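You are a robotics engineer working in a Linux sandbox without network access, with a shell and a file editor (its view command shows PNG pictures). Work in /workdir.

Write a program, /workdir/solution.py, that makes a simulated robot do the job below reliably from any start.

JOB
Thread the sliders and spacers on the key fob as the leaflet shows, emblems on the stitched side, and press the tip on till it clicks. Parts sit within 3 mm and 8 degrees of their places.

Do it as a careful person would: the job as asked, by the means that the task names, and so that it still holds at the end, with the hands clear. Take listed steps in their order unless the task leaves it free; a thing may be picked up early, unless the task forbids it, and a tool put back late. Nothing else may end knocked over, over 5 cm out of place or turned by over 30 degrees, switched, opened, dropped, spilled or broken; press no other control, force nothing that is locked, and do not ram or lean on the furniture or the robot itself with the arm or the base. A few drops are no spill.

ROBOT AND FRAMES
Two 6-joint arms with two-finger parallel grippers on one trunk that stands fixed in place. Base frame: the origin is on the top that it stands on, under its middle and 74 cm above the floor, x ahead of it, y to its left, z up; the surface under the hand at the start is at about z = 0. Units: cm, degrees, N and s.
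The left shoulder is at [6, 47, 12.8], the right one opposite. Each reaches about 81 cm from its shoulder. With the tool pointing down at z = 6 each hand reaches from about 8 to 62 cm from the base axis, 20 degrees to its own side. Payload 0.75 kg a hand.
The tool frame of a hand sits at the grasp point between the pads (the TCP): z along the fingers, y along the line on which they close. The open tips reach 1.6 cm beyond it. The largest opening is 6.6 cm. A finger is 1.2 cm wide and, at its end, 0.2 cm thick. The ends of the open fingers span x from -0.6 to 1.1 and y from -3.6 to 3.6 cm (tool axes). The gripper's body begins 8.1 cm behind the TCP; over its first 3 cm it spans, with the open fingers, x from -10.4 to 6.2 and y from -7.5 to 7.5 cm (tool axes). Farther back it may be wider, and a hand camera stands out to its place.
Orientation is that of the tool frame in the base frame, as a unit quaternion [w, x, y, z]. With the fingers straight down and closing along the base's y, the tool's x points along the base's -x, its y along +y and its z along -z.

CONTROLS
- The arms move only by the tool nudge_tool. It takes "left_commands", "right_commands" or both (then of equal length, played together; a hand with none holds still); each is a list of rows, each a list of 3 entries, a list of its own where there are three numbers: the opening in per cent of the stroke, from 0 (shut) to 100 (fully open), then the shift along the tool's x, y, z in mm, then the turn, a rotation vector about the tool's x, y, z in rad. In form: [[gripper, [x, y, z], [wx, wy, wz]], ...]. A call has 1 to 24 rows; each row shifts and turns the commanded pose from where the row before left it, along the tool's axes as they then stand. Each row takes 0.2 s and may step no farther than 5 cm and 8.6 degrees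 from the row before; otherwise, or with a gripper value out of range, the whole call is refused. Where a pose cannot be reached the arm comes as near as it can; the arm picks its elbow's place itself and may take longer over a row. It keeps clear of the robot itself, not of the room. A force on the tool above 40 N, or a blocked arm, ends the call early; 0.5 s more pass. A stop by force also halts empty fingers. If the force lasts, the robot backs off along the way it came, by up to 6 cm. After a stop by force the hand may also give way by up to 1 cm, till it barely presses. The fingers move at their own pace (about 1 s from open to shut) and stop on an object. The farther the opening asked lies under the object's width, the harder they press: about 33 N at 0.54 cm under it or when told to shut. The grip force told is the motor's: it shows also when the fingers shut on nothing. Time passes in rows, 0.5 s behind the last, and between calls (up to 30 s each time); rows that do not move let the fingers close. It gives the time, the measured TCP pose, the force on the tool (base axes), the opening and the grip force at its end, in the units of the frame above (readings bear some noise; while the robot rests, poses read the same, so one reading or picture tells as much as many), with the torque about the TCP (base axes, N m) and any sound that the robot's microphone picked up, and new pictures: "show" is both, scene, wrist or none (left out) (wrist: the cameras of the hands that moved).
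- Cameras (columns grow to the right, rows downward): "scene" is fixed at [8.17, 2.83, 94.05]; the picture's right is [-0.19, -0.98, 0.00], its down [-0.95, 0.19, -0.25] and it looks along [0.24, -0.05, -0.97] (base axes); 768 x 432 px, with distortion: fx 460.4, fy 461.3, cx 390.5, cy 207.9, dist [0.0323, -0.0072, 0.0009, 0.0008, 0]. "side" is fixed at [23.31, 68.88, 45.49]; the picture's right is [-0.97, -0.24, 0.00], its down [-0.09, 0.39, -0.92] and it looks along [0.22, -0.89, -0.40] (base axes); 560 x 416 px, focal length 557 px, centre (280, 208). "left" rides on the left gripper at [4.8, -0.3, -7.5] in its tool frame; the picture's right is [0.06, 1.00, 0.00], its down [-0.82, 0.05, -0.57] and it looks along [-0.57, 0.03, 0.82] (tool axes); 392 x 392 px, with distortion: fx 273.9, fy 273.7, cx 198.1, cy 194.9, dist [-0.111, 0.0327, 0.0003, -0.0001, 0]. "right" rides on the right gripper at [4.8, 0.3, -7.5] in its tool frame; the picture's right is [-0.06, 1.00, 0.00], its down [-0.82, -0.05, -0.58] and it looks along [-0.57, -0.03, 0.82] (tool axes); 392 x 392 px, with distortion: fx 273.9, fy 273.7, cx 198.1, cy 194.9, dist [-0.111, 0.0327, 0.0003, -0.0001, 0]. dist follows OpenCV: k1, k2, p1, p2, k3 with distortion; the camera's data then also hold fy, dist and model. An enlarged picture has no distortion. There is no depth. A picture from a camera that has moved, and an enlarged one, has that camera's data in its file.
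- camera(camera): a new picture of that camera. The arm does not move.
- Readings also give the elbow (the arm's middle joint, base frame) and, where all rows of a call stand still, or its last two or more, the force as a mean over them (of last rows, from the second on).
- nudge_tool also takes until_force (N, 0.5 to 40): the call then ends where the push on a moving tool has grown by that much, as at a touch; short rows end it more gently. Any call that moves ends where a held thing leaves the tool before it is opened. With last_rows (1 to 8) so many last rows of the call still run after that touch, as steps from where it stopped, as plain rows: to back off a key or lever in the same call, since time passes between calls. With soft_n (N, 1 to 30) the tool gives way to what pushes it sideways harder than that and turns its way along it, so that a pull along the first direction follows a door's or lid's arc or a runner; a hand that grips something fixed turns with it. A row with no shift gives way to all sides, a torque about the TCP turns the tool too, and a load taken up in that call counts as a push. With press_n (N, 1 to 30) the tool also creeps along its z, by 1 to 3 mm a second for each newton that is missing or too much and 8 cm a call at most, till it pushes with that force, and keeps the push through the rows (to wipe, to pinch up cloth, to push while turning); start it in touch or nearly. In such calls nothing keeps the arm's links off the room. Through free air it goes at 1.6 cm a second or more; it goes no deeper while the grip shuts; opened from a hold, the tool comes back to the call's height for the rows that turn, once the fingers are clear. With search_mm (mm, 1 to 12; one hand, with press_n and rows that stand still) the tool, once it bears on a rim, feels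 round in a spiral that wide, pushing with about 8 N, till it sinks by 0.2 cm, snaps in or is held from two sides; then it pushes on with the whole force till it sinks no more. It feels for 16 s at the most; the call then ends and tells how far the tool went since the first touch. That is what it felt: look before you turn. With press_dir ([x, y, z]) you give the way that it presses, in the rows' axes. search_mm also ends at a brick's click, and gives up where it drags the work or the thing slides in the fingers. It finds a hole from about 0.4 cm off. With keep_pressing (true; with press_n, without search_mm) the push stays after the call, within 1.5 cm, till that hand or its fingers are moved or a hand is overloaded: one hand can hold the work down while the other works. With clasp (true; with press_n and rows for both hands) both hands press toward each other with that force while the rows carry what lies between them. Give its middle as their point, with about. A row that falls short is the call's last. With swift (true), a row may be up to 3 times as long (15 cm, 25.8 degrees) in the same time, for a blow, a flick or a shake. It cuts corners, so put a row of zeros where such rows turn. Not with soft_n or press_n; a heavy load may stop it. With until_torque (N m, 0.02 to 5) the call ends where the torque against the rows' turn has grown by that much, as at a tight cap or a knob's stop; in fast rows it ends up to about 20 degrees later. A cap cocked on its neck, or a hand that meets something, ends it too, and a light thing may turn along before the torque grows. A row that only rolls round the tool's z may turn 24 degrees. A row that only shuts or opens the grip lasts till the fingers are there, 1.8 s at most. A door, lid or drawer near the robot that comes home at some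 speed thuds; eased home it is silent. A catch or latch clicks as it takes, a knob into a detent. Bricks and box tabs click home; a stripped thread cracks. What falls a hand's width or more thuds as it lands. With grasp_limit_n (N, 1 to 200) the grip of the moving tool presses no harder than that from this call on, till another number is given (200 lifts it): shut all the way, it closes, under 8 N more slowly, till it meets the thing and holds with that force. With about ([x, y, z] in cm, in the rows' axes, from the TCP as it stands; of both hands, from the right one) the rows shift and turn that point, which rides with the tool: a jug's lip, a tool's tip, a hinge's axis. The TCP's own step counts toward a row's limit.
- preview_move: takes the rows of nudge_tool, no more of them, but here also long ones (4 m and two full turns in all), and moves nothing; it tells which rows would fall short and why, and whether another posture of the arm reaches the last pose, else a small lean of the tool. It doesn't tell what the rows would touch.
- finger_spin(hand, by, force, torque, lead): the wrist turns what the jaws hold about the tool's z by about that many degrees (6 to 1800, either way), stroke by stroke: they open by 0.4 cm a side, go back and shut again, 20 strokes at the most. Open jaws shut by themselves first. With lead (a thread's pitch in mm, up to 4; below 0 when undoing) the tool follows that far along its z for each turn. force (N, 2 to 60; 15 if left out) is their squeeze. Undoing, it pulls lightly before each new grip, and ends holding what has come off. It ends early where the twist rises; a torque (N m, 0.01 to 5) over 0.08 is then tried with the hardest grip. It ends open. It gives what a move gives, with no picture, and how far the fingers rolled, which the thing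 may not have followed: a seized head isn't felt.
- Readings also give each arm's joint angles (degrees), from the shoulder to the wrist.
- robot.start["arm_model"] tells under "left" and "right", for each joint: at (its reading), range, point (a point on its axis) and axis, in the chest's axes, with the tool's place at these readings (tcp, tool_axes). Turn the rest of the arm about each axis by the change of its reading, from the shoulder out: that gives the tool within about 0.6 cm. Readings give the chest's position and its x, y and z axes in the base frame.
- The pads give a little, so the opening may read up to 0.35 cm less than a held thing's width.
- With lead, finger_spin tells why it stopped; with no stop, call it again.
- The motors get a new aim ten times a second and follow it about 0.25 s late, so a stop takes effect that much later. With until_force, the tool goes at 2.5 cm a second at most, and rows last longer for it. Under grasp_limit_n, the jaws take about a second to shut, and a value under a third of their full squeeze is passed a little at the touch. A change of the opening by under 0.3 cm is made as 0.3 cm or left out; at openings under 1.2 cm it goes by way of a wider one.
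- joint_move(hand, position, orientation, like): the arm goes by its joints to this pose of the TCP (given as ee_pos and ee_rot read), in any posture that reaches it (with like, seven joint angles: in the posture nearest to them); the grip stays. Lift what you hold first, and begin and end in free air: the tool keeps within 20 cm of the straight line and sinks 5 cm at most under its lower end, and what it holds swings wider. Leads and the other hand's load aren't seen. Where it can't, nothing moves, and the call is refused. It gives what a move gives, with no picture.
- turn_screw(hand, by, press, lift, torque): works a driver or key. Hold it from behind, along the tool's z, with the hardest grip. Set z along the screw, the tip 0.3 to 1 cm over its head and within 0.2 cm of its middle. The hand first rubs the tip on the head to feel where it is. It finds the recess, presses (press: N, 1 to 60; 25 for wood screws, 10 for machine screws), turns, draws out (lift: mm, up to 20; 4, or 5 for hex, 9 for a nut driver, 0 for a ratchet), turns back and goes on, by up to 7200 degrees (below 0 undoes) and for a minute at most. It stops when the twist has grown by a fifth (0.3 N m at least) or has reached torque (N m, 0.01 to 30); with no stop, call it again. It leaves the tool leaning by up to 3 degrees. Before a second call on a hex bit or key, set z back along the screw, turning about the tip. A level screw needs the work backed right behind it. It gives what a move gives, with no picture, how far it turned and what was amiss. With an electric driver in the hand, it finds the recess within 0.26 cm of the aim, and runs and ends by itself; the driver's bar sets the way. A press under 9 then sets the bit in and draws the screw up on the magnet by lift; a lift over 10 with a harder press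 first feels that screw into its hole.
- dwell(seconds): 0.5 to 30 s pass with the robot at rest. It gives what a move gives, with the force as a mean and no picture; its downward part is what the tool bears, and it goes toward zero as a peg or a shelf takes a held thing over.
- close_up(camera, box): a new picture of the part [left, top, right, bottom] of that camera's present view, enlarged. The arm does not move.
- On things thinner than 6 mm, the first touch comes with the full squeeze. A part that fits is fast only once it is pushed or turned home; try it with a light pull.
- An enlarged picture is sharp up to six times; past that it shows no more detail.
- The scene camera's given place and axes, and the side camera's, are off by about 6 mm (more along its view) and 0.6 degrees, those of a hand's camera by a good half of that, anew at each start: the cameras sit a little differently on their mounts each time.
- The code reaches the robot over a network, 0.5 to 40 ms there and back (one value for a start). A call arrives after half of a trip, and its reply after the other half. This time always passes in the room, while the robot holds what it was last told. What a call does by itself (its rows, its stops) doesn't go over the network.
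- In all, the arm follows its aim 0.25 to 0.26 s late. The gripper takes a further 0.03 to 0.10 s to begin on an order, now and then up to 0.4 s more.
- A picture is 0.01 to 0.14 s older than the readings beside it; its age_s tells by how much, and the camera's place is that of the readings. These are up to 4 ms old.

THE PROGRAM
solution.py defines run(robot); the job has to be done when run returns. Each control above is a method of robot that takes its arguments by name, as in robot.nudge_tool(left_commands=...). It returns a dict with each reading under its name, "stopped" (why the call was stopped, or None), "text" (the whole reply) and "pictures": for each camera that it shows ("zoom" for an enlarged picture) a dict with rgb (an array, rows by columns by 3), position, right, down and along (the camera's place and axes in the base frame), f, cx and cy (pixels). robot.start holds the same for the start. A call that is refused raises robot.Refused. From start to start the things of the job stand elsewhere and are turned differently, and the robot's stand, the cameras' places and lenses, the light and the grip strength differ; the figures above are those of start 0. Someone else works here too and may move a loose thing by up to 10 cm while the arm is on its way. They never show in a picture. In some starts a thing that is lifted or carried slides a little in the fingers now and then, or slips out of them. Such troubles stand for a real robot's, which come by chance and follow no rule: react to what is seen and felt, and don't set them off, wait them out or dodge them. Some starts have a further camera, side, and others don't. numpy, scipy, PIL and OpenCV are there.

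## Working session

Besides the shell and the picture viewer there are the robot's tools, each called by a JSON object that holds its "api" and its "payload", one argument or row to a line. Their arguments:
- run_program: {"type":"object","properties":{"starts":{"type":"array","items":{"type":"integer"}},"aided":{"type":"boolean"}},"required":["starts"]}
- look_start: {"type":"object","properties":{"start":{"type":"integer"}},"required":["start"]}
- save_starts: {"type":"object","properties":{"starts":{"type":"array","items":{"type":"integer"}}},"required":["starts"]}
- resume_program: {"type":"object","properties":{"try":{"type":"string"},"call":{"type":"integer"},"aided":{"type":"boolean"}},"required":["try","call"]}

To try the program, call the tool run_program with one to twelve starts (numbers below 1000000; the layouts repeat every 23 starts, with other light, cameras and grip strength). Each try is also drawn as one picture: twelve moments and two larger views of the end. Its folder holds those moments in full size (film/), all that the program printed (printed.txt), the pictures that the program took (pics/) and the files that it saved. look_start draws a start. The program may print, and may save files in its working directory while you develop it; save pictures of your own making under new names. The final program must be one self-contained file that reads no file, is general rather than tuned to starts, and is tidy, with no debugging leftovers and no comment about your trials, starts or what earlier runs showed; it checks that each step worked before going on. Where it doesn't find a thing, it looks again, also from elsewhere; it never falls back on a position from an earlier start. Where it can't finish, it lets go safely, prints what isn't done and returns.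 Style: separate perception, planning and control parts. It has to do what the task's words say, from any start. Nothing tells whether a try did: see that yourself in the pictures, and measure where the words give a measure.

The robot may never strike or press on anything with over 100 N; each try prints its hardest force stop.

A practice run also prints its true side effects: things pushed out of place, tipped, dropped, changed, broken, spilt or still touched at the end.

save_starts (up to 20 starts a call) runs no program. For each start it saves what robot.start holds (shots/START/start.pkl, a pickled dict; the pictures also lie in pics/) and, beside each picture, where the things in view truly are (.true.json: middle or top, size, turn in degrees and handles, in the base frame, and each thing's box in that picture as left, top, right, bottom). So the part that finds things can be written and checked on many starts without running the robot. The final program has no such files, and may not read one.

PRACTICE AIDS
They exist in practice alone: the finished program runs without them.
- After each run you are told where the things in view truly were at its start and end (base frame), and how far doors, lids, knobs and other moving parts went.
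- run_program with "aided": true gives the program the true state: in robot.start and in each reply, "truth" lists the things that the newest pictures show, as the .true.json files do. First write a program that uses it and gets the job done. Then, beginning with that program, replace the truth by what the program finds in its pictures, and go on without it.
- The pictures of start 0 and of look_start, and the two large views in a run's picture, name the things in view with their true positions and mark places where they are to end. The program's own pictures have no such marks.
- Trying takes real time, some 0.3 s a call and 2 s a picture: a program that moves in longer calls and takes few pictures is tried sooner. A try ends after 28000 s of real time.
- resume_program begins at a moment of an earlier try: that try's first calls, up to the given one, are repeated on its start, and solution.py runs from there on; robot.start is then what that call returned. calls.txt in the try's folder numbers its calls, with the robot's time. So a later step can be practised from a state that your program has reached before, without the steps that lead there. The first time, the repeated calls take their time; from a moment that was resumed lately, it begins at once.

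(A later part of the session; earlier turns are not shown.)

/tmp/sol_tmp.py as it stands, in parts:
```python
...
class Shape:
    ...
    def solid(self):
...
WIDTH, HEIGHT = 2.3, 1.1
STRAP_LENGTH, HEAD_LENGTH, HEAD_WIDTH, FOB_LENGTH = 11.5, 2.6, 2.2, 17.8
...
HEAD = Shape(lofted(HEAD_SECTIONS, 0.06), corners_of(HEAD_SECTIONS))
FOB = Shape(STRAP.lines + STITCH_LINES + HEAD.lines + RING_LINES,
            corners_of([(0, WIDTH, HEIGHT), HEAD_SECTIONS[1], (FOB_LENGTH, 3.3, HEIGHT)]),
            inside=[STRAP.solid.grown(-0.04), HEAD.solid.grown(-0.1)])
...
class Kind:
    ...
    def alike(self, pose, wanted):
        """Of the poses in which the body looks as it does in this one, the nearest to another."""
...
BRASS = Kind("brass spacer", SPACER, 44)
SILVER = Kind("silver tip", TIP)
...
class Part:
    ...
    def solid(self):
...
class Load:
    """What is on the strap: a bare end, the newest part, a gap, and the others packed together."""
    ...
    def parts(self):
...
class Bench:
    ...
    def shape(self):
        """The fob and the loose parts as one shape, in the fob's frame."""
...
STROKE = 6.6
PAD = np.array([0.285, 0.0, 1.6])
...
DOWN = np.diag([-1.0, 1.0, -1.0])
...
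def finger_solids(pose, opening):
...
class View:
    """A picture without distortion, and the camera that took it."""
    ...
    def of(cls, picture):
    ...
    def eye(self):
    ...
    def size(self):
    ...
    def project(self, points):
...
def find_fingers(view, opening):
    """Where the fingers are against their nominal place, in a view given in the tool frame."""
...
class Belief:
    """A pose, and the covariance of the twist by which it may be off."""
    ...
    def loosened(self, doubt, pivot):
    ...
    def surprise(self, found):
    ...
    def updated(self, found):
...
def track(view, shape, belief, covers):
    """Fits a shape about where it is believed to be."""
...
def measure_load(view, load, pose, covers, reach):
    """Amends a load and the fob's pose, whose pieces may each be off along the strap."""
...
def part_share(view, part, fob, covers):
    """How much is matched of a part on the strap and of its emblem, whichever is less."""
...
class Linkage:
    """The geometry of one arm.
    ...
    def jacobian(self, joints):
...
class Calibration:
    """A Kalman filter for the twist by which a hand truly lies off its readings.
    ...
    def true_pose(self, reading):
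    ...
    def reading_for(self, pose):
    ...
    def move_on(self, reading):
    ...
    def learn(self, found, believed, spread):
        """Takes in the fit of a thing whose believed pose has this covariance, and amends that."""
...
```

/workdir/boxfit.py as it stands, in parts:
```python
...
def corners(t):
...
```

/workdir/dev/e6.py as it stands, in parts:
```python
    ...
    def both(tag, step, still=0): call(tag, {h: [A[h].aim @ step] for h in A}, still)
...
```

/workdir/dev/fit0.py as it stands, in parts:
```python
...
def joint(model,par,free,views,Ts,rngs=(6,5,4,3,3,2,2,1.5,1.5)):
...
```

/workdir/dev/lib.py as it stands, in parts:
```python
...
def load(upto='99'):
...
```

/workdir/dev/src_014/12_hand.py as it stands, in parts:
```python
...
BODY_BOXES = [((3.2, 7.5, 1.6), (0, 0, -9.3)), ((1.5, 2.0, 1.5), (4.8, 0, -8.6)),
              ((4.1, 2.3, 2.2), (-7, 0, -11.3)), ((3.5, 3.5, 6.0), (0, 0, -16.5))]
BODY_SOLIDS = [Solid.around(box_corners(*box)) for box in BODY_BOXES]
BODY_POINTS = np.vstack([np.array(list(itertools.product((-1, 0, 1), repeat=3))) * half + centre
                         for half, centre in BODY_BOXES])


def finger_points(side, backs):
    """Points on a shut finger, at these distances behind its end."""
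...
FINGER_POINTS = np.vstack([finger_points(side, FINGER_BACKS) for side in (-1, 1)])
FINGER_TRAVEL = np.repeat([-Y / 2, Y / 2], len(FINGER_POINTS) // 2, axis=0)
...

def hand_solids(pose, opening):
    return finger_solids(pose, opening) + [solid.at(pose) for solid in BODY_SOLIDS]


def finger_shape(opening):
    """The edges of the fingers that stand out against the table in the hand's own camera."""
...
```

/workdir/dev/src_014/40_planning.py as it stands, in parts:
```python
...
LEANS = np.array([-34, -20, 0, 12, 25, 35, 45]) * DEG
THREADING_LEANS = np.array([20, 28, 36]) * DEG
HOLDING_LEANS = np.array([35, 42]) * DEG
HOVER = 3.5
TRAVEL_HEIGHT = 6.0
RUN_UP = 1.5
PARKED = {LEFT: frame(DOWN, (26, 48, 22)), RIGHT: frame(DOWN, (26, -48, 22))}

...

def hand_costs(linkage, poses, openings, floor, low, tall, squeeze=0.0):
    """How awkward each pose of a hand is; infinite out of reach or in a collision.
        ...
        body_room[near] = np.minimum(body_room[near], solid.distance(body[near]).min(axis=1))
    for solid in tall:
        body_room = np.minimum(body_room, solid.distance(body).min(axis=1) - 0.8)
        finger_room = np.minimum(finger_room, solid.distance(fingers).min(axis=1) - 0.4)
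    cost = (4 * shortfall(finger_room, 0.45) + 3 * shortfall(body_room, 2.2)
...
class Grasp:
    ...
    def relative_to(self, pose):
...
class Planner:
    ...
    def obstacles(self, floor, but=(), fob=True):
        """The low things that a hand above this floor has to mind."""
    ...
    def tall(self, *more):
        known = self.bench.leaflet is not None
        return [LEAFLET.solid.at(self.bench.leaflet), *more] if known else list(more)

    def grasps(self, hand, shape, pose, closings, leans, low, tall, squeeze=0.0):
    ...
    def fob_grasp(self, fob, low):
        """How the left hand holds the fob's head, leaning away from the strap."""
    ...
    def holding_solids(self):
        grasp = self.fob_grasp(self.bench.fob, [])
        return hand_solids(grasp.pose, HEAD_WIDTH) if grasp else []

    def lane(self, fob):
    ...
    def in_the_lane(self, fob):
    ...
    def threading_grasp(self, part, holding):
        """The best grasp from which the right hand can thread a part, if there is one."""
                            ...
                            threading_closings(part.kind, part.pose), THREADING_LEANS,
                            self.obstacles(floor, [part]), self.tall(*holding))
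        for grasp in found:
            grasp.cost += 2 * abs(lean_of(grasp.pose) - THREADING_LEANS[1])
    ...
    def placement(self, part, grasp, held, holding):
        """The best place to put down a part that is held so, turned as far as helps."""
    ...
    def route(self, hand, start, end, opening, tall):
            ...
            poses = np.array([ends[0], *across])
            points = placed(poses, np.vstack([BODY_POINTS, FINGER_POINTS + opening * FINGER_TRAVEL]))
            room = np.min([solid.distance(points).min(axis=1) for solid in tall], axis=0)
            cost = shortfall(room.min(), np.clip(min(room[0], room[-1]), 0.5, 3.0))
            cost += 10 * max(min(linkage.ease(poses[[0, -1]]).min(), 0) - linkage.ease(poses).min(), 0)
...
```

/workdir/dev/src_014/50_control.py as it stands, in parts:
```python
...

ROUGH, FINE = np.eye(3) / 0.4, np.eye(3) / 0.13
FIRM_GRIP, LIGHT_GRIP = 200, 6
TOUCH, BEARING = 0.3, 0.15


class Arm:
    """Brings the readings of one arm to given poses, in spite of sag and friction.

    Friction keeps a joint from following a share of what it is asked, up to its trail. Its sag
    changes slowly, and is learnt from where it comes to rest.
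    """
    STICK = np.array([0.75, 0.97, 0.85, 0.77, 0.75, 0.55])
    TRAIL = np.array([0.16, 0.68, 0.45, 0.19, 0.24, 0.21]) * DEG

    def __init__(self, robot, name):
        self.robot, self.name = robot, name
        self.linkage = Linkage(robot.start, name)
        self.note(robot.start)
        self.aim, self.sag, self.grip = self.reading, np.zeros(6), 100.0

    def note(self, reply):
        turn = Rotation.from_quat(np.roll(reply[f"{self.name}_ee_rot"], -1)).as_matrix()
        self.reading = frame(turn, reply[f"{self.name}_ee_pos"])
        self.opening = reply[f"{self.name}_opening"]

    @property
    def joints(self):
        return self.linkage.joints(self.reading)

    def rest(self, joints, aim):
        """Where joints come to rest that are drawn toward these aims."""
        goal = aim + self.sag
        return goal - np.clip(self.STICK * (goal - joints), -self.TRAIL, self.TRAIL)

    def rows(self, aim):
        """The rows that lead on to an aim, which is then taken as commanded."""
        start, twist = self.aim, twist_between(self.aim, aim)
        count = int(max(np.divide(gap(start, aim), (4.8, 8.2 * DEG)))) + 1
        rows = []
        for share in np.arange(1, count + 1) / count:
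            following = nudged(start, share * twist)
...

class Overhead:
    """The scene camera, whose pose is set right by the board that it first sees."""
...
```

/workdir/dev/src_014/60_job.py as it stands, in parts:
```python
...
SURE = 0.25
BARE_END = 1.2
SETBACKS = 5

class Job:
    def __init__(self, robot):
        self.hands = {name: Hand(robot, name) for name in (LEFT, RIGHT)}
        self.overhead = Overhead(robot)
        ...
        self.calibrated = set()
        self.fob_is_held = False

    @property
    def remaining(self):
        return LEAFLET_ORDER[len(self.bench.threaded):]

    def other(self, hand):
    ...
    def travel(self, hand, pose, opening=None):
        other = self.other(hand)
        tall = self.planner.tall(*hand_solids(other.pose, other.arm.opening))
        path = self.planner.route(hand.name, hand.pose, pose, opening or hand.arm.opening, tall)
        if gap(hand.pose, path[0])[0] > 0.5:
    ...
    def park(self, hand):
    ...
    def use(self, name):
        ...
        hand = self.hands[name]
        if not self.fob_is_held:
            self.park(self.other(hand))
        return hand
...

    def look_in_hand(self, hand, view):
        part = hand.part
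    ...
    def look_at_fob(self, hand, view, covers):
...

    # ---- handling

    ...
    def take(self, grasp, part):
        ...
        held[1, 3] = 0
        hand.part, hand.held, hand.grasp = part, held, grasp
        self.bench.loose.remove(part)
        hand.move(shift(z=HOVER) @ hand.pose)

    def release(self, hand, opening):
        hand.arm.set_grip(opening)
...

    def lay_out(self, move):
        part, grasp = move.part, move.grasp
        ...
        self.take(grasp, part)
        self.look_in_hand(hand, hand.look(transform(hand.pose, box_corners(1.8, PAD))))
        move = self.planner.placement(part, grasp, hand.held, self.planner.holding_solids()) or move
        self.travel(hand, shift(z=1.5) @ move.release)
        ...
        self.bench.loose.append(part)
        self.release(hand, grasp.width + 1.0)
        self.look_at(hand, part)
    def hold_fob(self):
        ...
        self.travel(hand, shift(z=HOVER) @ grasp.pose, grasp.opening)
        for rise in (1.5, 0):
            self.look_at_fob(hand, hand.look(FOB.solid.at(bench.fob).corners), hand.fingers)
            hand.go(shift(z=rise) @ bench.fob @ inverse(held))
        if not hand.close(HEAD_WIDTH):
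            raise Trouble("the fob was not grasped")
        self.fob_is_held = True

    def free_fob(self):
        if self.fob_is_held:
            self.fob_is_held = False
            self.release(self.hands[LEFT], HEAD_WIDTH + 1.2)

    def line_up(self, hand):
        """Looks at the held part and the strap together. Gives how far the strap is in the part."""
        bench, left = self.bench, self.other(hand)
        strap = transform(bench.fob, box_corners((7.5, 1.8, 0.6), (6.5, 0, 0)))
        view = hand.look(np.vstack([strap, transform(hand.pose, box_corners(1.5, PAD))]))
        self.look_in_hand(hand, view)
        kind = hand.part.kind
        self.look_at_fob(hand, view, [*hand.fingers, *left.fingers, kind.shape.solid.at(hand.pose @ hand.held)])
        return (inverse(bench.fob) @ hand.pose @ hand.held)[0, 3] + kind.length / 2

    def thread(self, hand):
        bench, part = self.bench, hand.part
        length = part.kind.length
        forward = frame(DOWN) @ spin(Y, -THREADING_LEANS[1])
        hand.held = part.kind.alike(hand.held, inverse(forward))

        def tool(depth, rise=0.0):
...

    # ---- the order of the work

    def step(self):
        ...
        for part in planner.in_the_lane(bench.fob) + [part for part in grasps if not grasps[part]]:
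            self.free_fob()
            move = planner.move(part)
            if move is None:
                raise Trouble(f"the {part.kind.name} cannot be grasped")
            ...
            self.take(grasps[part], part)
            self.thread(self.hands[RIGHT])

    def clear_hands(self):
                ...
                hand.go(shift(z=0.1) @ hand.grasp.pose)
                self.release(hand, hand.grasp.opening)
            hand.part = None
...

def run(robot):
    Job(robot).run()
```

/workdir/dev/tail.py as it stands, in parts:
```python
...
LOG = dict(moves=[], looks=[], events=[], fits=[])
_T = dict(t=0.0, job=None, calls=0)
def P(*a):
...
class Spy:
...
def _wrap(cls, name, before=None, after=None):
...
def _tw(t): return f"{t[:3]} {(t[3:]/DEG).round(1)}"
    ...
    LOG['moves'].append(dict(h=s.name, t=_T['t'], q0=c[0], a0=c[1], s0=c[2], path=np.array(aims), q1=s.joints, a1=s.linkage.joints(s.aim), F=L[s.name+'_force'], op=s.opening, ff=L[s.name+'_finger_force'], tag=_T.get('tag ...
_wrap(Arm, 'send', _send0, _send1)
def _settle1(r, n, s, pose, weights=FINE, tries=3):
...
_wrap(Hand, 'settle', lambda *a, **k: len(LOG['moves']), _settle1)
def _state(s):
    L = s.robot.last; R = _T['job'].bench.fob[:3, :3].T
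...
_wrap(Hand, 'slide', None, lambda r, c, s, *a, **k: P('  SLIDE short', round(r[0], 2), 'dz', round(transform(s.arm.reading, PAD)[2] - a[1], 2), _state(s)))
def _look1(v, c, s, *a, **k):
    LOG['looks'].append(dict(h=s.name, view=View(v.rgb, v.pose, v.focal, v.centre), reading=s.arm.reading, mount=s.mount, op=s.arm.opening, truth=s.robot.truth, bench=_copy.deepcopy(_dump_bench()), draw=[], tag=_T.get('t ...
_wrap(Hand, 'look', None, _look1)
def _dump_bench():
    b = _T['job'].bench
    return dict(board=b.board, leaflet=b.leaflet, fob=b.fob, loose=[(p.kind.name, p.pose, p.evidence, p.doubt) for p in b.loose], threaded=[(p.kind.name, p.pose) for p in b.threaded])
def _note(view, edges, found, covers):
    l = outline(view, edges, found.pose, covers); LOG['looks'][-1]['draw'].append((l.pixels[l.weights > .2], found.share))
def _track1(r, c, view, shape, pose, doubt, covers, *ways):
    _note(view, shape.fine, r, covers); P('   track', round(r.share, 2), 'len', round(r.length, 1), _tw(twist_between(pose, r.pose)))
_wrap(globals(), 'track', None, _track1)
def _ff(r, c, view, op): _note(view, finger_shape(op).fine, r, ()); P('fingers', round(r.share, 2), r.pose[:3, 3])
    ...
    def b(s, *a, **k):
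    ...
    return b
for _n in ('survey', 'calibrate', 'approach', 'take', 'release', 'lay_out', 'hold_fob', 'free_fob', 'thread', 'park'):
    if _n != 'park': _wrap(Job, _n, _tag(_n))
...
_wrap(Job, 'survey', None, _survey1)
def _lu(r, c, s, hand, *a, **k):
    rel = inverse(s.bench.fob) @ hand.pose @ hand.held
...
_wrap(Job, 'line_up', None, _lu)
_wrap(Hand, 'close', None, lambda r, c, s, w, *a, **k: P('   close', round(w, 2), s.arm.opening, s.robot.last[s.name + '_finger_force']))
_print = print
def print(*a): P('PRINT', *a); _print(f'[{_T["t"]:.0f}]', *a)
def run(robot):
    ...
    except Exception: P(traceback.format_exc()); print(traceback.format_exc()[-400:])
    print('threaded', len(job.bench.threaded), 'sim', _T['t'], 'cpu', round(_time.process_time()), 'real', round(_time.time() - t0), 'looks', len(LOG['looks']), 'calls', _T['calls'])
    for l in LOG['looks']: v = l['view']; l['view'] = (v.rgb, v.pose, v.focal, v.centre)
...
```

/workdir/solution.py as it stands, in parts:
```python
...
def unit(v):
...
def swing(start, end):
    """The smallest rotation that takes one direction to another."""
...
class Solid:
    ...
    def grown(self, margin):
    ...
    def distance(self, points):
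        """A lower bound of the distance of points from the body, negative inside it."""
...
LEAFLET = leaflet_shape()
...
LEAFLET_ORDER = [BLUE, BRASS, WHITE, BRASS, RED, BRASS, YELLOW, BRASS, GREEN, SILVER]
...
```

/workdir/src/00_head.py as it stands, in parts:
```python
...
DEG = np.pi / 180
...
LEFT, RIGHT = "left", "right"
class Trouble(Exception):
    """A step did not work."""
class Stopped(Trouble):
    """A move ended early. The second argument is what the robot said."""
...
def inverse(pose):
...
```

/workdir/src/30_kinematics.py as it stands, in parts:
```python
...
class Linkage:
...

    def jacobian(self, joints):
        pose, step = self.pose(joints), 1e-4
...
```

```bash
cd /workdir && python3 - <<'EOF'
def sub(path, old, new, count=1):
    s=open(path).read()
    assert old in s, (path, old)
    open(path,'w').write(s.replace(old,new,count))
s=open('src/50_control.py').read()
a=s.index('ROUGH, FINE'); b=s.index('class Overhead')
s=s[:a]+'''ROUGH, FINE = np.eye(3) / 0.4, np.eye(3) / 0.13


class Drive:
    """Plays rows on one arm or both, and passes the readings on to both."""

    def __init__(self, robot):
        self.robot = robot
        self.arms = {name: Arm(self, name) for name in (LEFT, RIGHT)}

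    def send(self, aims, **options):
        """Plays the aims, which are given by arm, and gives what the robot said."""
        rows = {name: [row for aim in aims[name] for row in self.arms[name].rows(aim)]
                for name in aims}
        count = max(map(len, rows.values()))
        for name in rows:
            rows[name] += self.arms[name].rows(self.arms[name].aim) * (count - len(rows[name]))
        said = ""
        for first in range(0, count, 24):
            commands = {f"{name}_commands": rows[name][first:first + 24] for name in rows}
            reply = self.robot.nudge_tool(**commands, **options)
            said += reply["text"]
            for arm in self.arms.values():
                arm.note(reply)
            if reply["stopped"]:
                for name in rows:
                    self.arms[name].forget_aim()
                raise Stopped(f"a move was stopped: {reply['stopped']}", said)
        return said


class Arm:
    """Brings the readings of one arm to given poses, in spite of sag and friction.

    Friction keeps a joint from following a share of what it is asked, up to its trail. Its sag
    changes slowly, and is learnt from where it comes to rest. Its stiffness is in N cm/rad.
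    """
    STICK = np.array([0.75, 0.97, 0.85, 0.77, 0.75, 0.55])
    TRAIL = np.array([0.16, 0.68, 0.45, 0.19, 0.24, 0.21]) * DEG
    STIFFNESS = np.array([4300, 26500, 22700, 7800, 3700, 1040])

    def __init__(self, drive, name):
        self.drive, self.name = drive, name
        self.linkage = Linkage(drive.robot.start, name)
        self.note(drive.robot.start)
        self.aim, self.sag, self.grip = self.reading, np.zeros(6), 100.0

    def note(self, reply):
        turn = Rotation.from_quat(np.roll(reply[f"{self.name}_ee_rot"], -1)).as_matrix()
        self.reading = frame(turn, reply[f"{self.name}_ee_pos"])
        self.opening = reply[f"{self.name}_opening"]
        self.force = np.array(reply[f"{self.name}_force"])

    def forget_aim(self):
        self.aim = self.linkage.pose(self.joints - self.sag)

    @property
    def joints(self):
        return self.linkage.joints(self.reading)

    @property
    def pad_slopes(self):
        """How the pad moves with each joint."""
        to_pad = lever(self.reading[:3, 3], transform(self.reading, PAD))
        return (to_pad @ self.linkage.jacobian(self.joints))[:3]

    def rest(self, joints, aim):
        """Where joints come to rest that are drawn toward these aims."""
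        goal = aim + self.sag
        return goal - np.clip(self.STICK * (goal - joints), -self.TRAIL, self.TRAIL)

    def rows(self, aim):
        """The rows that lead on to an aim, which is then taken as commanded."""
        start, twist = self.aim, twist_between(self.aim, aim)
        count = int(max(np.divide(gap(start, aim), (4.8, 8.2 * DEG)))) + 1
        rows = []
        for share in np.arange(1, count + 1) / count:
            following = nudged(start, share * twist)
            step = inverse(self.aim) @ following
            rows.append([self.grip, (10 * step[:3, 3]).tolist(), rotation_vector(step[:3, :3]).tolist()])
            self.aim = following
        return rows

    def send(self, aims, **options):
        return self.drive.send({self.name: aims}, **options)

    def play(self, aims):
        """Plays the aims in free air, and learns the sag from the outcome."""
        start = expected = self.joints
        for aim in self.linkage.joints(np.array(aims)):
            expected = self.rest(expected, aim)
        self.send(aims)
        self.sag += np.clip(np.abs(expected - start) / DEG, 0.2, 0.8) * (self.joints - expected)

    def follow(self, readings):
        """Goes through these readings, with each joint aimed ahead by its trail."""
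        path = self.linkage.joints(np.array(readings))
        steps = np.diff(path, axis=0, prepend=[self.joints])
        leads = np.clip(steps * self.STICK / (1 - self.STICK), -self.TRAIL, self.TRAIL)
        self.play([self.linkage.pose(joints) for joints in path + leads - self.sag])

    def miss(self, target):
        return transform(target, PAD) - transform(self.reading, PAD)

    def trim(self, target, weights):
        """Shifts the aim so as to bring the pad to its target. Turns are too coarse for that."""
        joints, aim = self.joints, self.linkage.joints(self.aim)
        to_joints = np.linalg.inv(self.linkage.jacobian(joints))[:, :3]
        to_pad, way = self.pad_slopes, self.miss(target)

        def misses(step):
            moved = to_pad @ (self.rest(joints, aim + to_joints @ step) - joints)
            return np.r_[weights @ (moved - way), 0.03 * np.linalg.norm(weights, 2) * step]

        self.play([shift(*least_squares(misses, way, diff_step=0.05).x) @ self.aim])

    def advance(self, way):
        """Shifts the aim slowly. While the joints keep their sense, the pad goes just as far."""
        shares = np.linspace(0, 1, int(np.linalg.norm(way) / 0.25) + 2)[1:]
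        return self.send([shift(*share * way) @ self.aim for share in shares])

    def pushing(self, aim, force):
        """What to aim for instead so that the pad, where it is, exerts this force."""
        return self.linkage.pose(self.linkage.joints(aim) + force @ self.pad_slopes / self.STIFFNESS)

    def set_grip(self, opening):
        self.grip = float(np.clip(100 * opening / STROKE, 0, 100))
        return self.send([self.aim] * 2)


class Hand:
    """An arm with its camera, which moves and looks in the frame of the bench."""

    def __init__(self, robot, arm):
        self.robot, self.arm, self.name = robot, arm, arm.name
        self.calibration = Calibration(arm.linkage, arm.reading)
        self.lens = View.of(robot.start["pictures"][self.name])
        self.nominal_mount = self.mount = inverse(arm.reading) @ self.lens.pose
        self.grey = np.ones(3)
        self.part = self.held = self.grasp = None

    @property
    def pose(self):
        return self.calibration.true_pose(self.arm.reading)

    @property
    def fingers(self):
        return finger_solids(self.pose, self.arm.opening)

    def look(self, points):
        """An enlarged view of these points."""
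        whole = View(self.lens.rgb, self.pose @ self.mount, self.lens.focal, self.lens.centre)
        pixels = np.clip(whole.project(points), 0, whole.size)
        half = int(np.clip(np.ptp(pixels, axis=0).max() / 2, whole.size[0] / 12, whole.size[0] / 2))
        centre = np.clip((pixels.min(axis=0) + pixels.max(axis=0)) / 2, half, whole.size - half)
        box = [int(side) for side in (*centre - half, *centre + half)]
        view = View.of(self.robot.close_up(camera=self.name, box=box)["pictures"]["zoom"])
        self.arm.reading = view.pose @ inverse(self.nominal_mount)
        self.calibration.move_on(self.arm.reading)
        return self.placed(view)

    def placed(self, view):
        return View(view.rgb, self.pose @ self.mount, view.focal, view.centre)

    def in_tool(self, view):
        return View(view.rgb, self.mount, view.focal, view.centre)

    def learn_mount(self):
        """Finds how the camera sits on the hand from where it sees the fingers."""
        self.arm.set_grip(4.1)
        view = self.look(transform(self.pose, box_corners((1.5, 3.4, 0), PAD - Z)))
        found = find_fingers(self.in_tool(view), self.arm.opening)
        if found.share > 0.75:
            self.mount = inverse(found.pose) @ self.mount
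        return found.share > 0.75

    def look_at_part(self, view):
        """Finds how the part sits between the fingers, where it may have slipped."""
        if self.holds(self.grasp.width):
            fingers = finger_solids(np.eye(4), self.arm.opening)
            for slip in (0.1, 1.0):
                held = self.held.loosened(slip * np.array([0.3, 0.1, 0.3, 0.03, 0.15, 0.03]), PAD)
                found = track(self.in_tool(view), self.part.kind.model, held, fingers)
                if found.share > 0.75 and held.surprise(found) < 16:
                    break
            if found.share > 0.5:
                self.held = held.updated(found)
                return
        raise Trouble(f"the {self.part.kind.name} is not in the hand as it should be")

    def follow(self, poses):
        self.arm.follow([self.calibration.reading_for(pose) for pose in poses])

    def move(self, pose, step=0.8):
        """Goes straight to a pose."""
        start = self.pose
        count = int(max(np.divide(gap(start, pose), (step, 4 * DEG)))) + 1
        twist = twist_between(start, pose)
        self.follow([nudged(start, twist * (i + 1) / count) for i in range(count)])

    def settle(self, pose, weights=FINE, tries=3):
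        """Shifts the hand till its pad is where this pose has it. Weights are inverse tolerances."""
        target = self.calibration.reading_for(pose)
        for _ in range(tries):
            if np.linalg.norm(weights @ self.arm.miss(target)) > 1:
                self.arm.trim(target, weights)

    def go(self, pose, weights=FINE):
        self.move(pose)
        self.settle(pose, weights)

    def close(self, width):
        """Shuts the fingers, and tells whether they hold something this wide."""
        self.arm.set_grip(0)
        return self.holds(width)

    def holds(self, width):
        return width - 0.45 < self.arm.opening < width + 0.2

    def release(self, opening):
        self.arm.set_grip(opening)
        self.part = None
        self.move(shift(z=HOVER) @ self.pose)


'''+s[b:]
open('src/50_control.py','w').write(s)

open('src/55_threading.py','w').write('''

class Threader:
    """Threads what the right hand holds on the fob that the left hand holds up.

    The depth of a part tells how far the strap has entered it, and is negative before that.
    """
    RUN_UP, BARE_END = 3.0, 1.1
    ASIDE = [(0, 0), (0, 0), (0, 0.12), (0, -0.12), (0.12, 0), (-0.12, 0)]

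    def __init__(self, left, right, bench):
        self.left, self.right, self.bench = left, right, bench
        self.holder = left.pose
        self.belief = Belief(self.holder @ left.held.pose, covariance(np.repeat([0.1, 0.01], 3)))

    @property
    def fob(self):
        """The belief in the fob's pose, which follows the left hand."""
        pose = self.left.pose @ inverse(self.holder) @ self.belief.pose
        return Belief(pose, self.belief.spread)

    def believe(self, fob):
        self.holder, self.belief = self.left.pose, fob

    @property
    def mouth(self):
        """The pose of the held part's mouth in the tool frame."""
        return self.right.held.pose @ shift(self.right.part.kind.length / 2)

    @property
    def offset(self):
        """The depth of the held part, and how far its mouth is to the side of the strap and above."""
        return (inverse(self.fob.pose) @ self.right.pose @ self.mouth)[:3, 3]

    def tool(self, depth):
        return self.fob.pose @ shift(depth) @ inverse(self.mouth)

    def advance(self, depth, aside=(0, 0)):
        return self.right.arm.advance(self.fob.pose[:3, :3] @ ((depth, *aside) - self.offset))

    def find_fob(self, view, covers, doubt):
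        """Finds the fob, which may seem to be off by so many cm, or by more if it has slipped."""
        if not self.left.holds(HEAD_WIDTH):
            raise Trouble("the fob is no longer held")
        covers = [*covers, *self.right.fingers, *self.left.fingers]
        for doubt in (doubt, 0.6):
            fob = self.fob.loosened(doubt * np.repeat([1, 0.06], 3), self.fob.place)
            found = track(view, self.bench.load.fob, fob, covers)
            if found.share > 0.7 and fob.surprise(found) < 20:
                break
        if found.share < 0.55:
            raise Trouble("the fob is not where it was")
        self.believe(fob.updated(found))
        return covers

    def look(self, doubt=0.06):
        """Looks at the held part and the fob together."""
        right = self.right
        view = right.look(np.vstack([transform(self.fob.pose, box_corners((8, 2, 0.8), 7.5 * X)),
                                     transform(right.pose, box_corners(1.4, PAD))]))
        right.look_at_part(view)
        self.find_fob(view, [right.part.kind.shape.solid.at(right.pose @ right.held.pose)], doubt)

    def line_up(self, aside):
        """Brings the mouth up to the strap's end, and tells whether it faces that."""
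        self.right.move(self.tool(-self.RUN_UP + 0.6))
        for depths in ((-1.9, -1.45), (-0.85, -0.3)):
            for depth in depths:
                self.advance(depth, aside)
            self.look()
        return np.abs(self.offset[1:] - aside).max() < 0.15

    def enter(self, aside):
        """Moves the part over the strap's end, and tells whether that went in."""
        self.advance(0.15, aside)
        self.advance(0.75, np.array(aside) / 2)
        self.look(0.1)
        depth, *across = self.offset
        return depth > 0.45 and np.abs(across).max() < 0.22

    def back_off(self):
        """Draws the hand back along the strap, clear of its end."""
        self.right.move(shift(*-(self.RUN_UP + self.offset[0]) * self.fob.pose[:3, 0])
                        @ self.right.pose, 0.5)

    def put_on(self):
        self.look(0.35)
        for aside in self.ASIDE:
            if self.line_up(aside) and self.enter(aside):
                return
            self.back_off()
            self.look(0.15)
        raise Trouble(f"the {self.right.part.kind.name} does not go on the strap")

    def slide_on(self):
        depth = self.right.part.kind.length + self.BARE_END
        for _ in range(3):
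            if self.offset[0] < depth - 0.2:
                self.advance(depth, self.offset[1:])

    def press_on(self):
        """Presses the tip and the fob together, harder and harder, till it clicks."""
        arms = self.left.arm, self.right.arm
        self.advance(1.3, self.offset[1:])
        aims, along = [arm.aim for arm in arms], self.fob.pose[:3, 0]

        def press(*forces):
            return self.left.arm.drive.send({
                arm.name: [arm.pushing(aim, sense * force * along) for force in forces]
                for arm, aim, sense in zip(arms, aims, (-1, 1))})

        for force in np.arange(2, 31, 2):
            clicked = "click" in press(force - 1, force)
            if clicked or max(np.linalg.norm(arm.force) for arm in arms) > 35:
                break
        press(*np.arange(force - 2, -1, -2))
        if not clicked:
            raise Trouble("the tip does not click")

    def check(self, load):
        """Looks at the fob from above, to see that it bears this load."""
        bench, before = self.bench, self.bench.load
        view = self.right.look(transform(self.fob.pose, box_corners((10, 2, 0.8), 8 * X)))
        bench.load = load
        try:
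            covers = self.find_fob(view, [], 0.2)
            bench.load, pose = measure_load(view, load, self.fob.pose, covers, 1.0)
            self.believe(Belief(pose, self.fob.spread))
            self.find_fob(view, [], 0.1)
            if part_share(view, bench.load.parts[-1], self.fob.pose, covers) < 0.65:
                raise Trouble(f"the {load.kinds[-1].name} is not on the strap")
        except Trouble:
            bench.load = before
            raise

    def thread(self):
        right, kind = self.right, self.right.part.kind
        try:
            self.put_on()
            self.press_on() if kind is SILVER else self.slide_on()
        except Trouble:
            self.back_off()
            raise
        depth = self.offset[0]
        right.release(WIDTH + 1.0)
        self.check(Load((*self.bench.load.kinds, kind), depth - kind.length,
                        0.25 * (kind is BRASS)))
''')

s=open('src/60_job.py').read()
s=s.replace('BARE_END = 1.2\n','')
s=s.replace('''        self.hands = {name: Hand(robot, name) for name in (LEFT, RIGHT)}''','''        self.hands = {name: Hand(robot, arm) for name, arm in Drive(robot).arms.items()}''')
s=s.replace("        self.fob_is_held = False\n\n    @property","        self.threader = None\n\n    @property")
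s=s.replace("LEAFLET_ORDER[len(self.bench.threaded):]","LEAFLET_ORDER[len(self.bench.load.kinds):]")
s=s.replace("if not self.fob_is_held:\n            self.park","if not self.threader:\n            self.park")
a=s.index('    def look_in_hand('); b=s.index('    # ---- handling')
s=s[:a]+'''    def look_at_fob(self, hand):
        bench = self.bench
        view = hand.look(transform(bench.fob, box_corners((10, 2.5, 0.8), 9 * X)))
        head = transform(bench.fob, HEAD.corners.mean(axis=0))
        spread = covariance([0.1, 0.1, 0.03, 0.006, 0.006, 0.015], head, bench.fob[:3, 3])
        seeming = spread + covariance(1.5 * hand.calibration.doubt(head) + [0.2, 0.2, 0.2, 0, 0, 0],
                                      head, bench.fob[:3, 3])
        found = track(view, bench.load.fob, Belief(bench.fob, seeming), hand.fingers)
        if found.share < 0.55:
            raise Trouble("the fob is not where it was")
        bench.fob = hand.calibration.learn(found, bench.fob, spread)

'''+s[b:]
s=s.replace('''        hand.part, hand.held, hand.grasp = part, held, grasp
''','''        hand.part, hand.grasp = part, grasp
        hand.held = Belief(held, covariance([0.15, 0.05, 0.15, 0.03, 0.08, 0.03]))
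''')
a=s.index('    def release('); b=s.index('    def lay_out(')
s=s[:a]+s[b:]
s=s.replace("self.look_in_hand(hand, hand.look(","hand.look_at_part(hand.look(").replace("placement(part, grasp, hand.held,","placement(part, grasp, hand.held.pose,")
s=s.replace("self.release(hand, grasp.width + 1.0)","hand.release(grasp.width + 1.0)").replace("self.release(hand, hand.grasp.opening)","hand.release(hand.grasp.opening)")
a=s.index('        for rise in (1.5, 0):'); b=s.index('    # ---- the order of the work')
s=s[:a]+'''        for rise in (1.5, 0):
            self.look_at_fob(hand)
            hand.go(shift(z=rise) @ bench.fob @ inverse(held))
        if not hand.close(HEAD_WIDTH):
            raise Trouble("the fob was not grasped")
        grasp.pose = hand.pose
        held = Belief(grasp.relative_to(bench.fob), covariance(np.repeat([0.05, 0.005], 3)))
        hand.grasp, hand.held = grasp, held.loosened(np.repeat([0.15, 0.04], 3), PAD)
        self.threader = Threader(hand, self.hands[RIGHT], bench)
        hand.go(shift(z=LIFT) @ hand.pose, ROUGH)
        view = hand.look(transform(self.threader.fob.pose, box_corners((10, 2.5, 0.8), 9 * X)))
        self.threader.find_fob(view, [], 0.3)

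    def free_fob(self):
        if self.threader:
            hand, self.threader = self.hands[LEFT], None
            hand.go(shift(z=0.3) @ hand.grasp.pose)
            hand.move(shift(z=-0.05) @ hand.grasp.pose, 0.25)
            hand.release(HEAD_WIDTH + 1.2)

    def thread(self):
        hand = self.hands[RIGHT]
        forward = inverse(frame(DOWN) @ spin(Y, -THREADING_LEANS[1]))
        hand.held.pose = hand.part.kind.alike(hand.held.pose, forward)
        self.travel(hand, self.threader.tool(-Threader.RUN_UP))
        self.threader.thread()

'''+s[b:]
s=s.replace("        if not self.fob_is_held:\n            self.hold_fob()","        if not self.threader:\n            self.hold_fob()").replace("self.thread(self.hands[RIGHT])","self.thread()")
s=s.replace('''        self.free_fob()
        for hand in self.hands.values():
            self.park(hand)''','''        self.park(self.hands[RIGHT])
        self.free_fob()
        self.park(self.hands[LEFT])''')
open('src/60_job.py','w').write(s)

sub('src/40_planning.py','''TRAVEL_HEIGHT = 6.0
RUN_UP = 1.5
''','''LIFT = 1.8
TRAVEL_HEIGHT = 6.8
LIFTED_FOB = Solid.around(np.vstack([FOB.corners, FOB.corners + LIFT * Z]))
''')
sub('src/40_planning.py','''self.obstacles(floor, [part]), self.tall(*holding))
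        for grasp in found:''','''[*self.obstacles(floor, [part], fob=False), LIFTED_FOB.at(self.bench.fob)],
                            self.tall(*holding))
        for grasp in found:''')
EOF
grep -n "TRAVEL_HEIGHT" src/*.py; grep -n "hand.holds\|\.held" src/60_job.py
```

```text
src/40_planning.py:12:TRAVEL_HEIGHT = 6.8
src/40_planning.py:147:            costs[self.linkages[hand].ease(shift(z=TRAVEL_HEIGHT) @ poses) < -4 * DEG] = np.inf
src/40_planning.py:332:        for height, back in itertools.product((TRAVEL_HEIGHT, TRAVEL_HEIGHT + 6),
136:        hand.held = Belief(held, covariance([0.15, 0.05, 0.15, 0.03, 0.08, 0.03]))
147:        move = self.planner.placement(part, grasp, hand.held.pose, self.planner.holding_solids()) or move
170:        hand.grasp, hand.held = grasp, held.loosened(np.repeat([0.15, 0.04], 3), PAD)
186:        hand.held.pose = hand.part.kind.alike(hand.held.pose, forward)
218:        """Puts back what a hand holds, lets go of the fob and takes both hands out of the way."""
220:            if hand.part and hand.holds(hand.grasp.width):
```

```bash
cd /workdir && python3 - <<'EOF'
def sub(path, old, new, count=1):
    s=open(path).read()
    assert old in s, (path, old)
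    open(path,'w').write(s.replace(old,new,count))
sub('src/55_threading.py','''        self.holder = left.pose
        self.belief = Belief(self.holder @ left.held.pose, covariance(np.repeat([0.1, 0.01], 3)))
''','''        self.holder = left.pose
        self.belief = Belief(bench.fob, covariance(np.repeat([0.1, 0.03], 3),
                                                   transform(left.pose, PAD), bench.fob[:3, 3]))
''')
sub('src/60_job.py','''        grasp.pose = hand.pose
        held = Belief(grasp.relative_to(bench.fob), covariance(np.repeat([0.05, 0.005], 3)))
        hand.grasp, hand.held = grasp, held.loosened(np.repeat([0.15, 0.04], 3), PAD)
''','''        hand.grasp, grasp.pose = grasp, hand.pose
''')
sub('src/60_job.py','self.threader.find_fob(view, [], 0.3)','self.threader.find_fob(view, [], 0.15)')
sub('src/60_job.py','''        tall = self.planner.tall(*hand_solids(other.pose, other.arm.opening))
''','''        tall = self.planner.tall(*arm_solids(other.arm.linkage, other.pose, other.arm.opening))
''')
sub('src/12_hand.py','''BODY_POINTS = np.vstack([np.array(list(itertools.product((-1, 0, 1), repeat=3))) * half + centre
                         for half, centre in BODY_BOXES])
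''','''BODY_POINTS = np.vstack([
    np.array(list(itertools.product(*(np.linspace(-side, side, int(side / 2) + 2) for side in half))))
    + centre for half, centre in BODY_BOXES])
FOREARM_RADIUS = 4.0
''')
sub('src/12_hand.py','''def hand_solids(pose, opening):
    return finger_solids(pose, opening) + [solid.at(pose) for solid in BODY_SOLIDS]


''','')
sub('src/30_kinematics.py','''    def jacobian(self, joints):''','''    def forearm(self, poses):
        """Points on the forearm's axis, from the wrist to the elbow, for one tool pose or many."""
        plane, upper = np.moveaxis(self.joints(poses)[..., :2], -1, 0)
        elbow = self.shoulder + self.upper * np.stack(
            [np.sin(upper) * np.cos(plane), np.sin(upper) * np.sin(plane), np.cos(upper)], axis=-1)
        return np.linspace(poses[..., :3, 3] - self.tool * poses[..., :3, 2], elbow, 7, axis=-2)

    def jacobian(self, joints):''')
sub('src/40_planning.py','''def hand_costs(''','''def arm_solids(linkage, pose, opening):
    wrist, *_, elbow = linkage.forearm(pose)
    reach = np.linalg.norm(elbow - wrist) / 2
    forearm = box_corners((FOREARM_RADIUS, FOREARM_RADIUS, reach), reach * Z)
    return [*finger_solids(pose, opening), *(solid.at(pose) for solid in BODY_SOLIDS),
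            Solid.around(forearm).at(frame(swing(Z, unit(elbow - wrist)), wrist))]


def arm_room(linkage, poses, tall):
    """How far the body of the hand and the forearm stay from tall things, at each pose."""
    body, forearm = placed(poses, BODY_POINTS), linkage.forearm(poses)
    return np.min([np.minimum(solid.distance(body).min(axis=1),
                              solid.distance(forearm).min(axis=1) - FOREARM_RADIUS)
                   for solid in tall], axis=0)


def hand_costs(''')
sub('src/40_planning.py','''    for solid in tall:
        body_room = np.minimum(body_room, solid.distance(body).min(axis=1) - 0.8)
''','''    body_room = np.minimum(body_room, arm_room(linkage, poses[chosen], tall) - 0.8)
    for solid in tall:
''')
sub('src/40_planning.py','''        grasp = self.fob_grasp(self.bench.fob, [])
        return hand_solids(grasp.pose, HEAD_WIDTH) if grasp else []
''','''        """Where the right arm may not be at a grasp, lest it meets the left one there or above."""
        grasp = self.fob_grasp(self.bench.fob, [])
        solids = arm_solids(self.linkages[LEFT], grasp.pose, HEAD_WIDTH) if grasp else []
        return [Solid.around(np.vstack([solid.corners + rise * Z for rise in (LIFT, -4)])).grown(1.2)
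                for solid in solids]
''')
sub('src/40_planning.py','''            points = placed(poses, np.vstack([BODY_POINTS, FINGER_POINTS + opening * FINGER_TRAVEL]))
            room = np.min([solid.distance(points).min(axis=1) for solid in tall], axis=0)
''','''            fingers = placed(poses, FINGER_POINTS + opening * FINGER_TRAVEL)
            room = np.min([arm_room(linkage, poses, tall),
                           *(solid.distance(fingers).min(axis=1) for solid in tall)], axis=0)
''')
sub('src/40_planning.py','np.array([20, 28, 36])','np.array([22, 28, 36])')
sub('src/40_planning.py','''        known = self.bench.leaflet is not None
        return [LEAFLET.solid.at(self.bench.leaflet), *more] if known else list(more)
''','''        known = self.bench.leaflet is not None
        return [LEAFLET.solid.at(self.bench.leaflet), *more] if known else list(more)
''')

s=open('dev/tail.py').read()
a=s.index('def _state(s):'); b=s.index('def _look1(')
s=s[:a]+s[b:]
s=s.replace("_wrap(Arm, 'send', _send0, _send1)","_wrap(Arm, 'send', _send0, _send1)")
s=s.replace("held=s.held,","held=s.held and s.held.pose, strap=_T['job'].threader and _T['job'].threader.fob.pose,")
s=s.replace("threaded=[(p.kind.name, p.pose) for p in b.threaded])","load=([k.name for k in b.load.kinds], b.load.bare, b.load.gap))")
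a=s.index('def _track1('); b=s.index("_wrap(globals(), 'track'")
s=s[:a]+'''def _track1(r, c, view, shape, belief, covers):
    _note(view, shape.fine, r, covers); LOG['looks'][-1].setdefault('fits', []).append((r.pose, r.information, r.share, belief.pose, belief.spread))
    P('   track', round(r.share, 2), 'len', round(r.length, 1), _tw(twist_between(np.eye(4), inverse(belief.pose) @ r.pose)), 'chi', round(belief.surprise(r), 1))
'''+s[b:]
s=s.replace("'take', 'release', 'lay_out'","'take', 'lay_out'")
a=s.index('def _lu('); b=s.index("_wrap(Hand, 'close'")
s=s[:a]+'''def _rel(s):
    R = s.fob.pose[:3, :3].T
    return f"{_tw(twist_between(np.eye(4), inverse(s.fob.pose) @ s.right.pose @ s.mouth))} F {(R @ s.right.arm.force).round(0)} Fl {(R @ s.left.arm.force).round(0)}"
_wrap(Threader, 'look', None, lambda r, c, s, *a: P('  LOOK', _rel(s), 'fob z', round(s.fob.pose[2, 3], 2), 'tilt', (s.fob.pose[2, :2] / DEG).round(1), 'sd', np.sqrt(np.diag(s.fob.spread))[:3]))
_wrap(Threader, 'advance', lambda s, *a: s.left.pose[:3, 3], lambda r, c, s, depth, aside=(0, 0): P('  ADV', depth, np.round(aside, 2), '->', _rel(s), 'left moved', s.fob.pose[:3, :3].T @ (s.left.pose[:3, 3] - c)))
_wrap(Threader, 'back_off', lambda s: P('  BACK OFF'))
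_wrap(Threader, 'check', lambda s, l: (_T.update(tag='check'), P('  CHECK', round(l.bare, 2))), lambda r, c, s, l: P('  CHECKED bare', round(s.bench.load.bare, 2), 'gap', round(s.bench.load.gap, 2), 'fob z', round(s.fob.pose[2, 3], 2)))
_wrap(globals(), 'part_share', None, lambda r, c, *a: P('   part share', round(r, 2)))
def _both(r, c, s, aims, **k):
    if len(aims) == 2:
        th = _T['job'].threader; R = th.fob.pose[:3, :3].T
        P('  PRESS', _rel(th), 'left pad', R @ transform(th.left.pose, PAD), 'aim off', *[R @ (a.aim[:3, 3] - a.reading[:3, 3]) for a in s.arms.values()])
_wrap(Drive, 'send', None, _both)
'''+s[b:]
s=s.replace("len(job.bench.threaded)","len(job.bench.load.kinds)")
s=s.replace("def run(robot):",'''QUICK = 0
def _quick_step(s):
    bench, planner = s.bench, s.planner
    if 'quick' not in _T:
        holding = planner.holding_solids(); lane = planner.in_the_lane(bench.fob)
        ok = [p for p in bench.loose if p not in lane and planner.threading_grasp(p, holding)]
        _T['quick'] = [p.kind for p in ok if p.kind is not SILVER][:QUICK] + [SILVER]
        LEAFLET_ORDER[:] = _T['quick']; P('QUICK', [k.name for k in LEAFLET_ORDER])
    real = planner.threading_grasp; need = s.remaining[-1:] if not s.threader else []
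    planner.threading_grasp = lambda p, h: real(p, h) or (None if p.kind in need else Grasp(RIGHT, None, 0, 0, 99))
    try: _step(s)
    finally: planner.threading_grasp = real
_step = Job.step
if QUICK: Job.step = _quick_step; SETBACKS = 1
def run(robot):''')
open('dev/tail.py','w').write(s)
EOF
cat > build.sh <<'EOF'
#!/bin/sh
cd /workdir
if [ "$1" = final ]; then cat src/[0-9]*.py > solution.py; else cat src/[0-9]*.py dev/tail.py | sed "s/^QUICK = 0/QUICK = ${1:-0}/" > solution.py; fi
python3 -c "import ast;ast.parse(open('/workdir/solution.py').read())"
EOF
./build.sh 3; cat dev/t4.py; ls /tmp/*.pkl; python3 -c "
import sys; sys.path.insert(0,'dev')
from lib import *
G=load(); print(len(G['BODY_POINTS']))"
```

```text
from lib import *
G=load('40'); globals().update(G)
import pickle,json,time,kin
def bench_of(s):
    tr=json.load(open(f'shots/{s}/pics/000_scene.true.json'))['things']; b=Bench(); K={k.name.split()[0]:k for k in LEAFLET_ORDER}
    for t in tr:
        n=t['name']
        if 'board' in n: b.board=upright(t['centre'],(t['yaw']+90)*DEG)
        elif 'leaflet' in n: b.leaflet=upright(np.r_[t['centre'][:2],0],(t['yaw']+90)*DEG)@shift(-9.65)
        elif 'slider key' in n: b.fob=upright(np.r_[t['centre'][:2],1.95],t['yaw']*DEG)@shift(-8.9)
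        elif 'duster' not in n and n.split()[0] in K:
            k=K[n.split()[0]]; h=np.ptp(t['foot_top_z']); T=upright(t['centre'],t['yaw']*DEG)
            if k is SILVER: T=T@spin(Z,np.pi)
            elif t['tilt']>80: T=T@(spin(X,np.pi/2) if h>2 else spin(Y,np.pi/2))
            elif t['tilt']>5: T=T@spin(X,t['tilt']*DEG)
            T[2,3]+=t['foot_top_z'][0]-transform(T,k.shape.corners)[:,2].min()
            b.loose.append(Part(k,T))
    return b
if __name__=='__main__':
  st=pickle.load(open('shots/0/start.pkl','rb')); L={h:Linkage(st,h) for h in (LEFT,RIGHT)}
  for h in L: print(L[h].joints(kin.pose(st,h))/DEG, st[h+'_joint angles'],gap(L[h].pose(L[h].joints(kin.pose(st,h))),kin.pose(st,h)))
  for s in [int(a) for a in sys.argv[1:]] or range(23):
    b=bench_of(s); P=Planner(L,b); t0=time.time(); hold=P.holding_solids(); g=P.fob_grasp(b.fob,P.obstacles(BOARD_TOP,fob=False)); out=[]
    tc=hand_costs(L[RIGHT],P.threading_poses(b.fob),3.3,BOARD_TOP,[],P.tall(*hold))
    for it in range(30):
        todo=[p for p in b.loose if p in P.in_the_lane(b.fob) or not P.threading_grasp(p,hold)]
        if not todo: break
        m=P.move(todo[0])
        if m is None: out.append('NONE '+todo[0].kind.name+str(todo[0].place)); b.loose.remove(todo[0]); continue
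        out.append(f"{m.part.kind.name[:3]}:{m.grasp.hand[0]}{lean_of(m.grasp.pose)/DEG:.0f}>{lean_of(m.release)/DEG:.0f}({m.grasp.cost:.1f},{m.cost:.1f})"); m.part.pose=m.rest
    print(s,len(b.loose),'by',round(b.board[1,3]),'hold',g and round(g.cost,1),'thr',tc.max().round(1),' '.join(out),round(time.time()-t0,1))
/tmp/fits.pkl
/tmp/fits2.pkl
123
```

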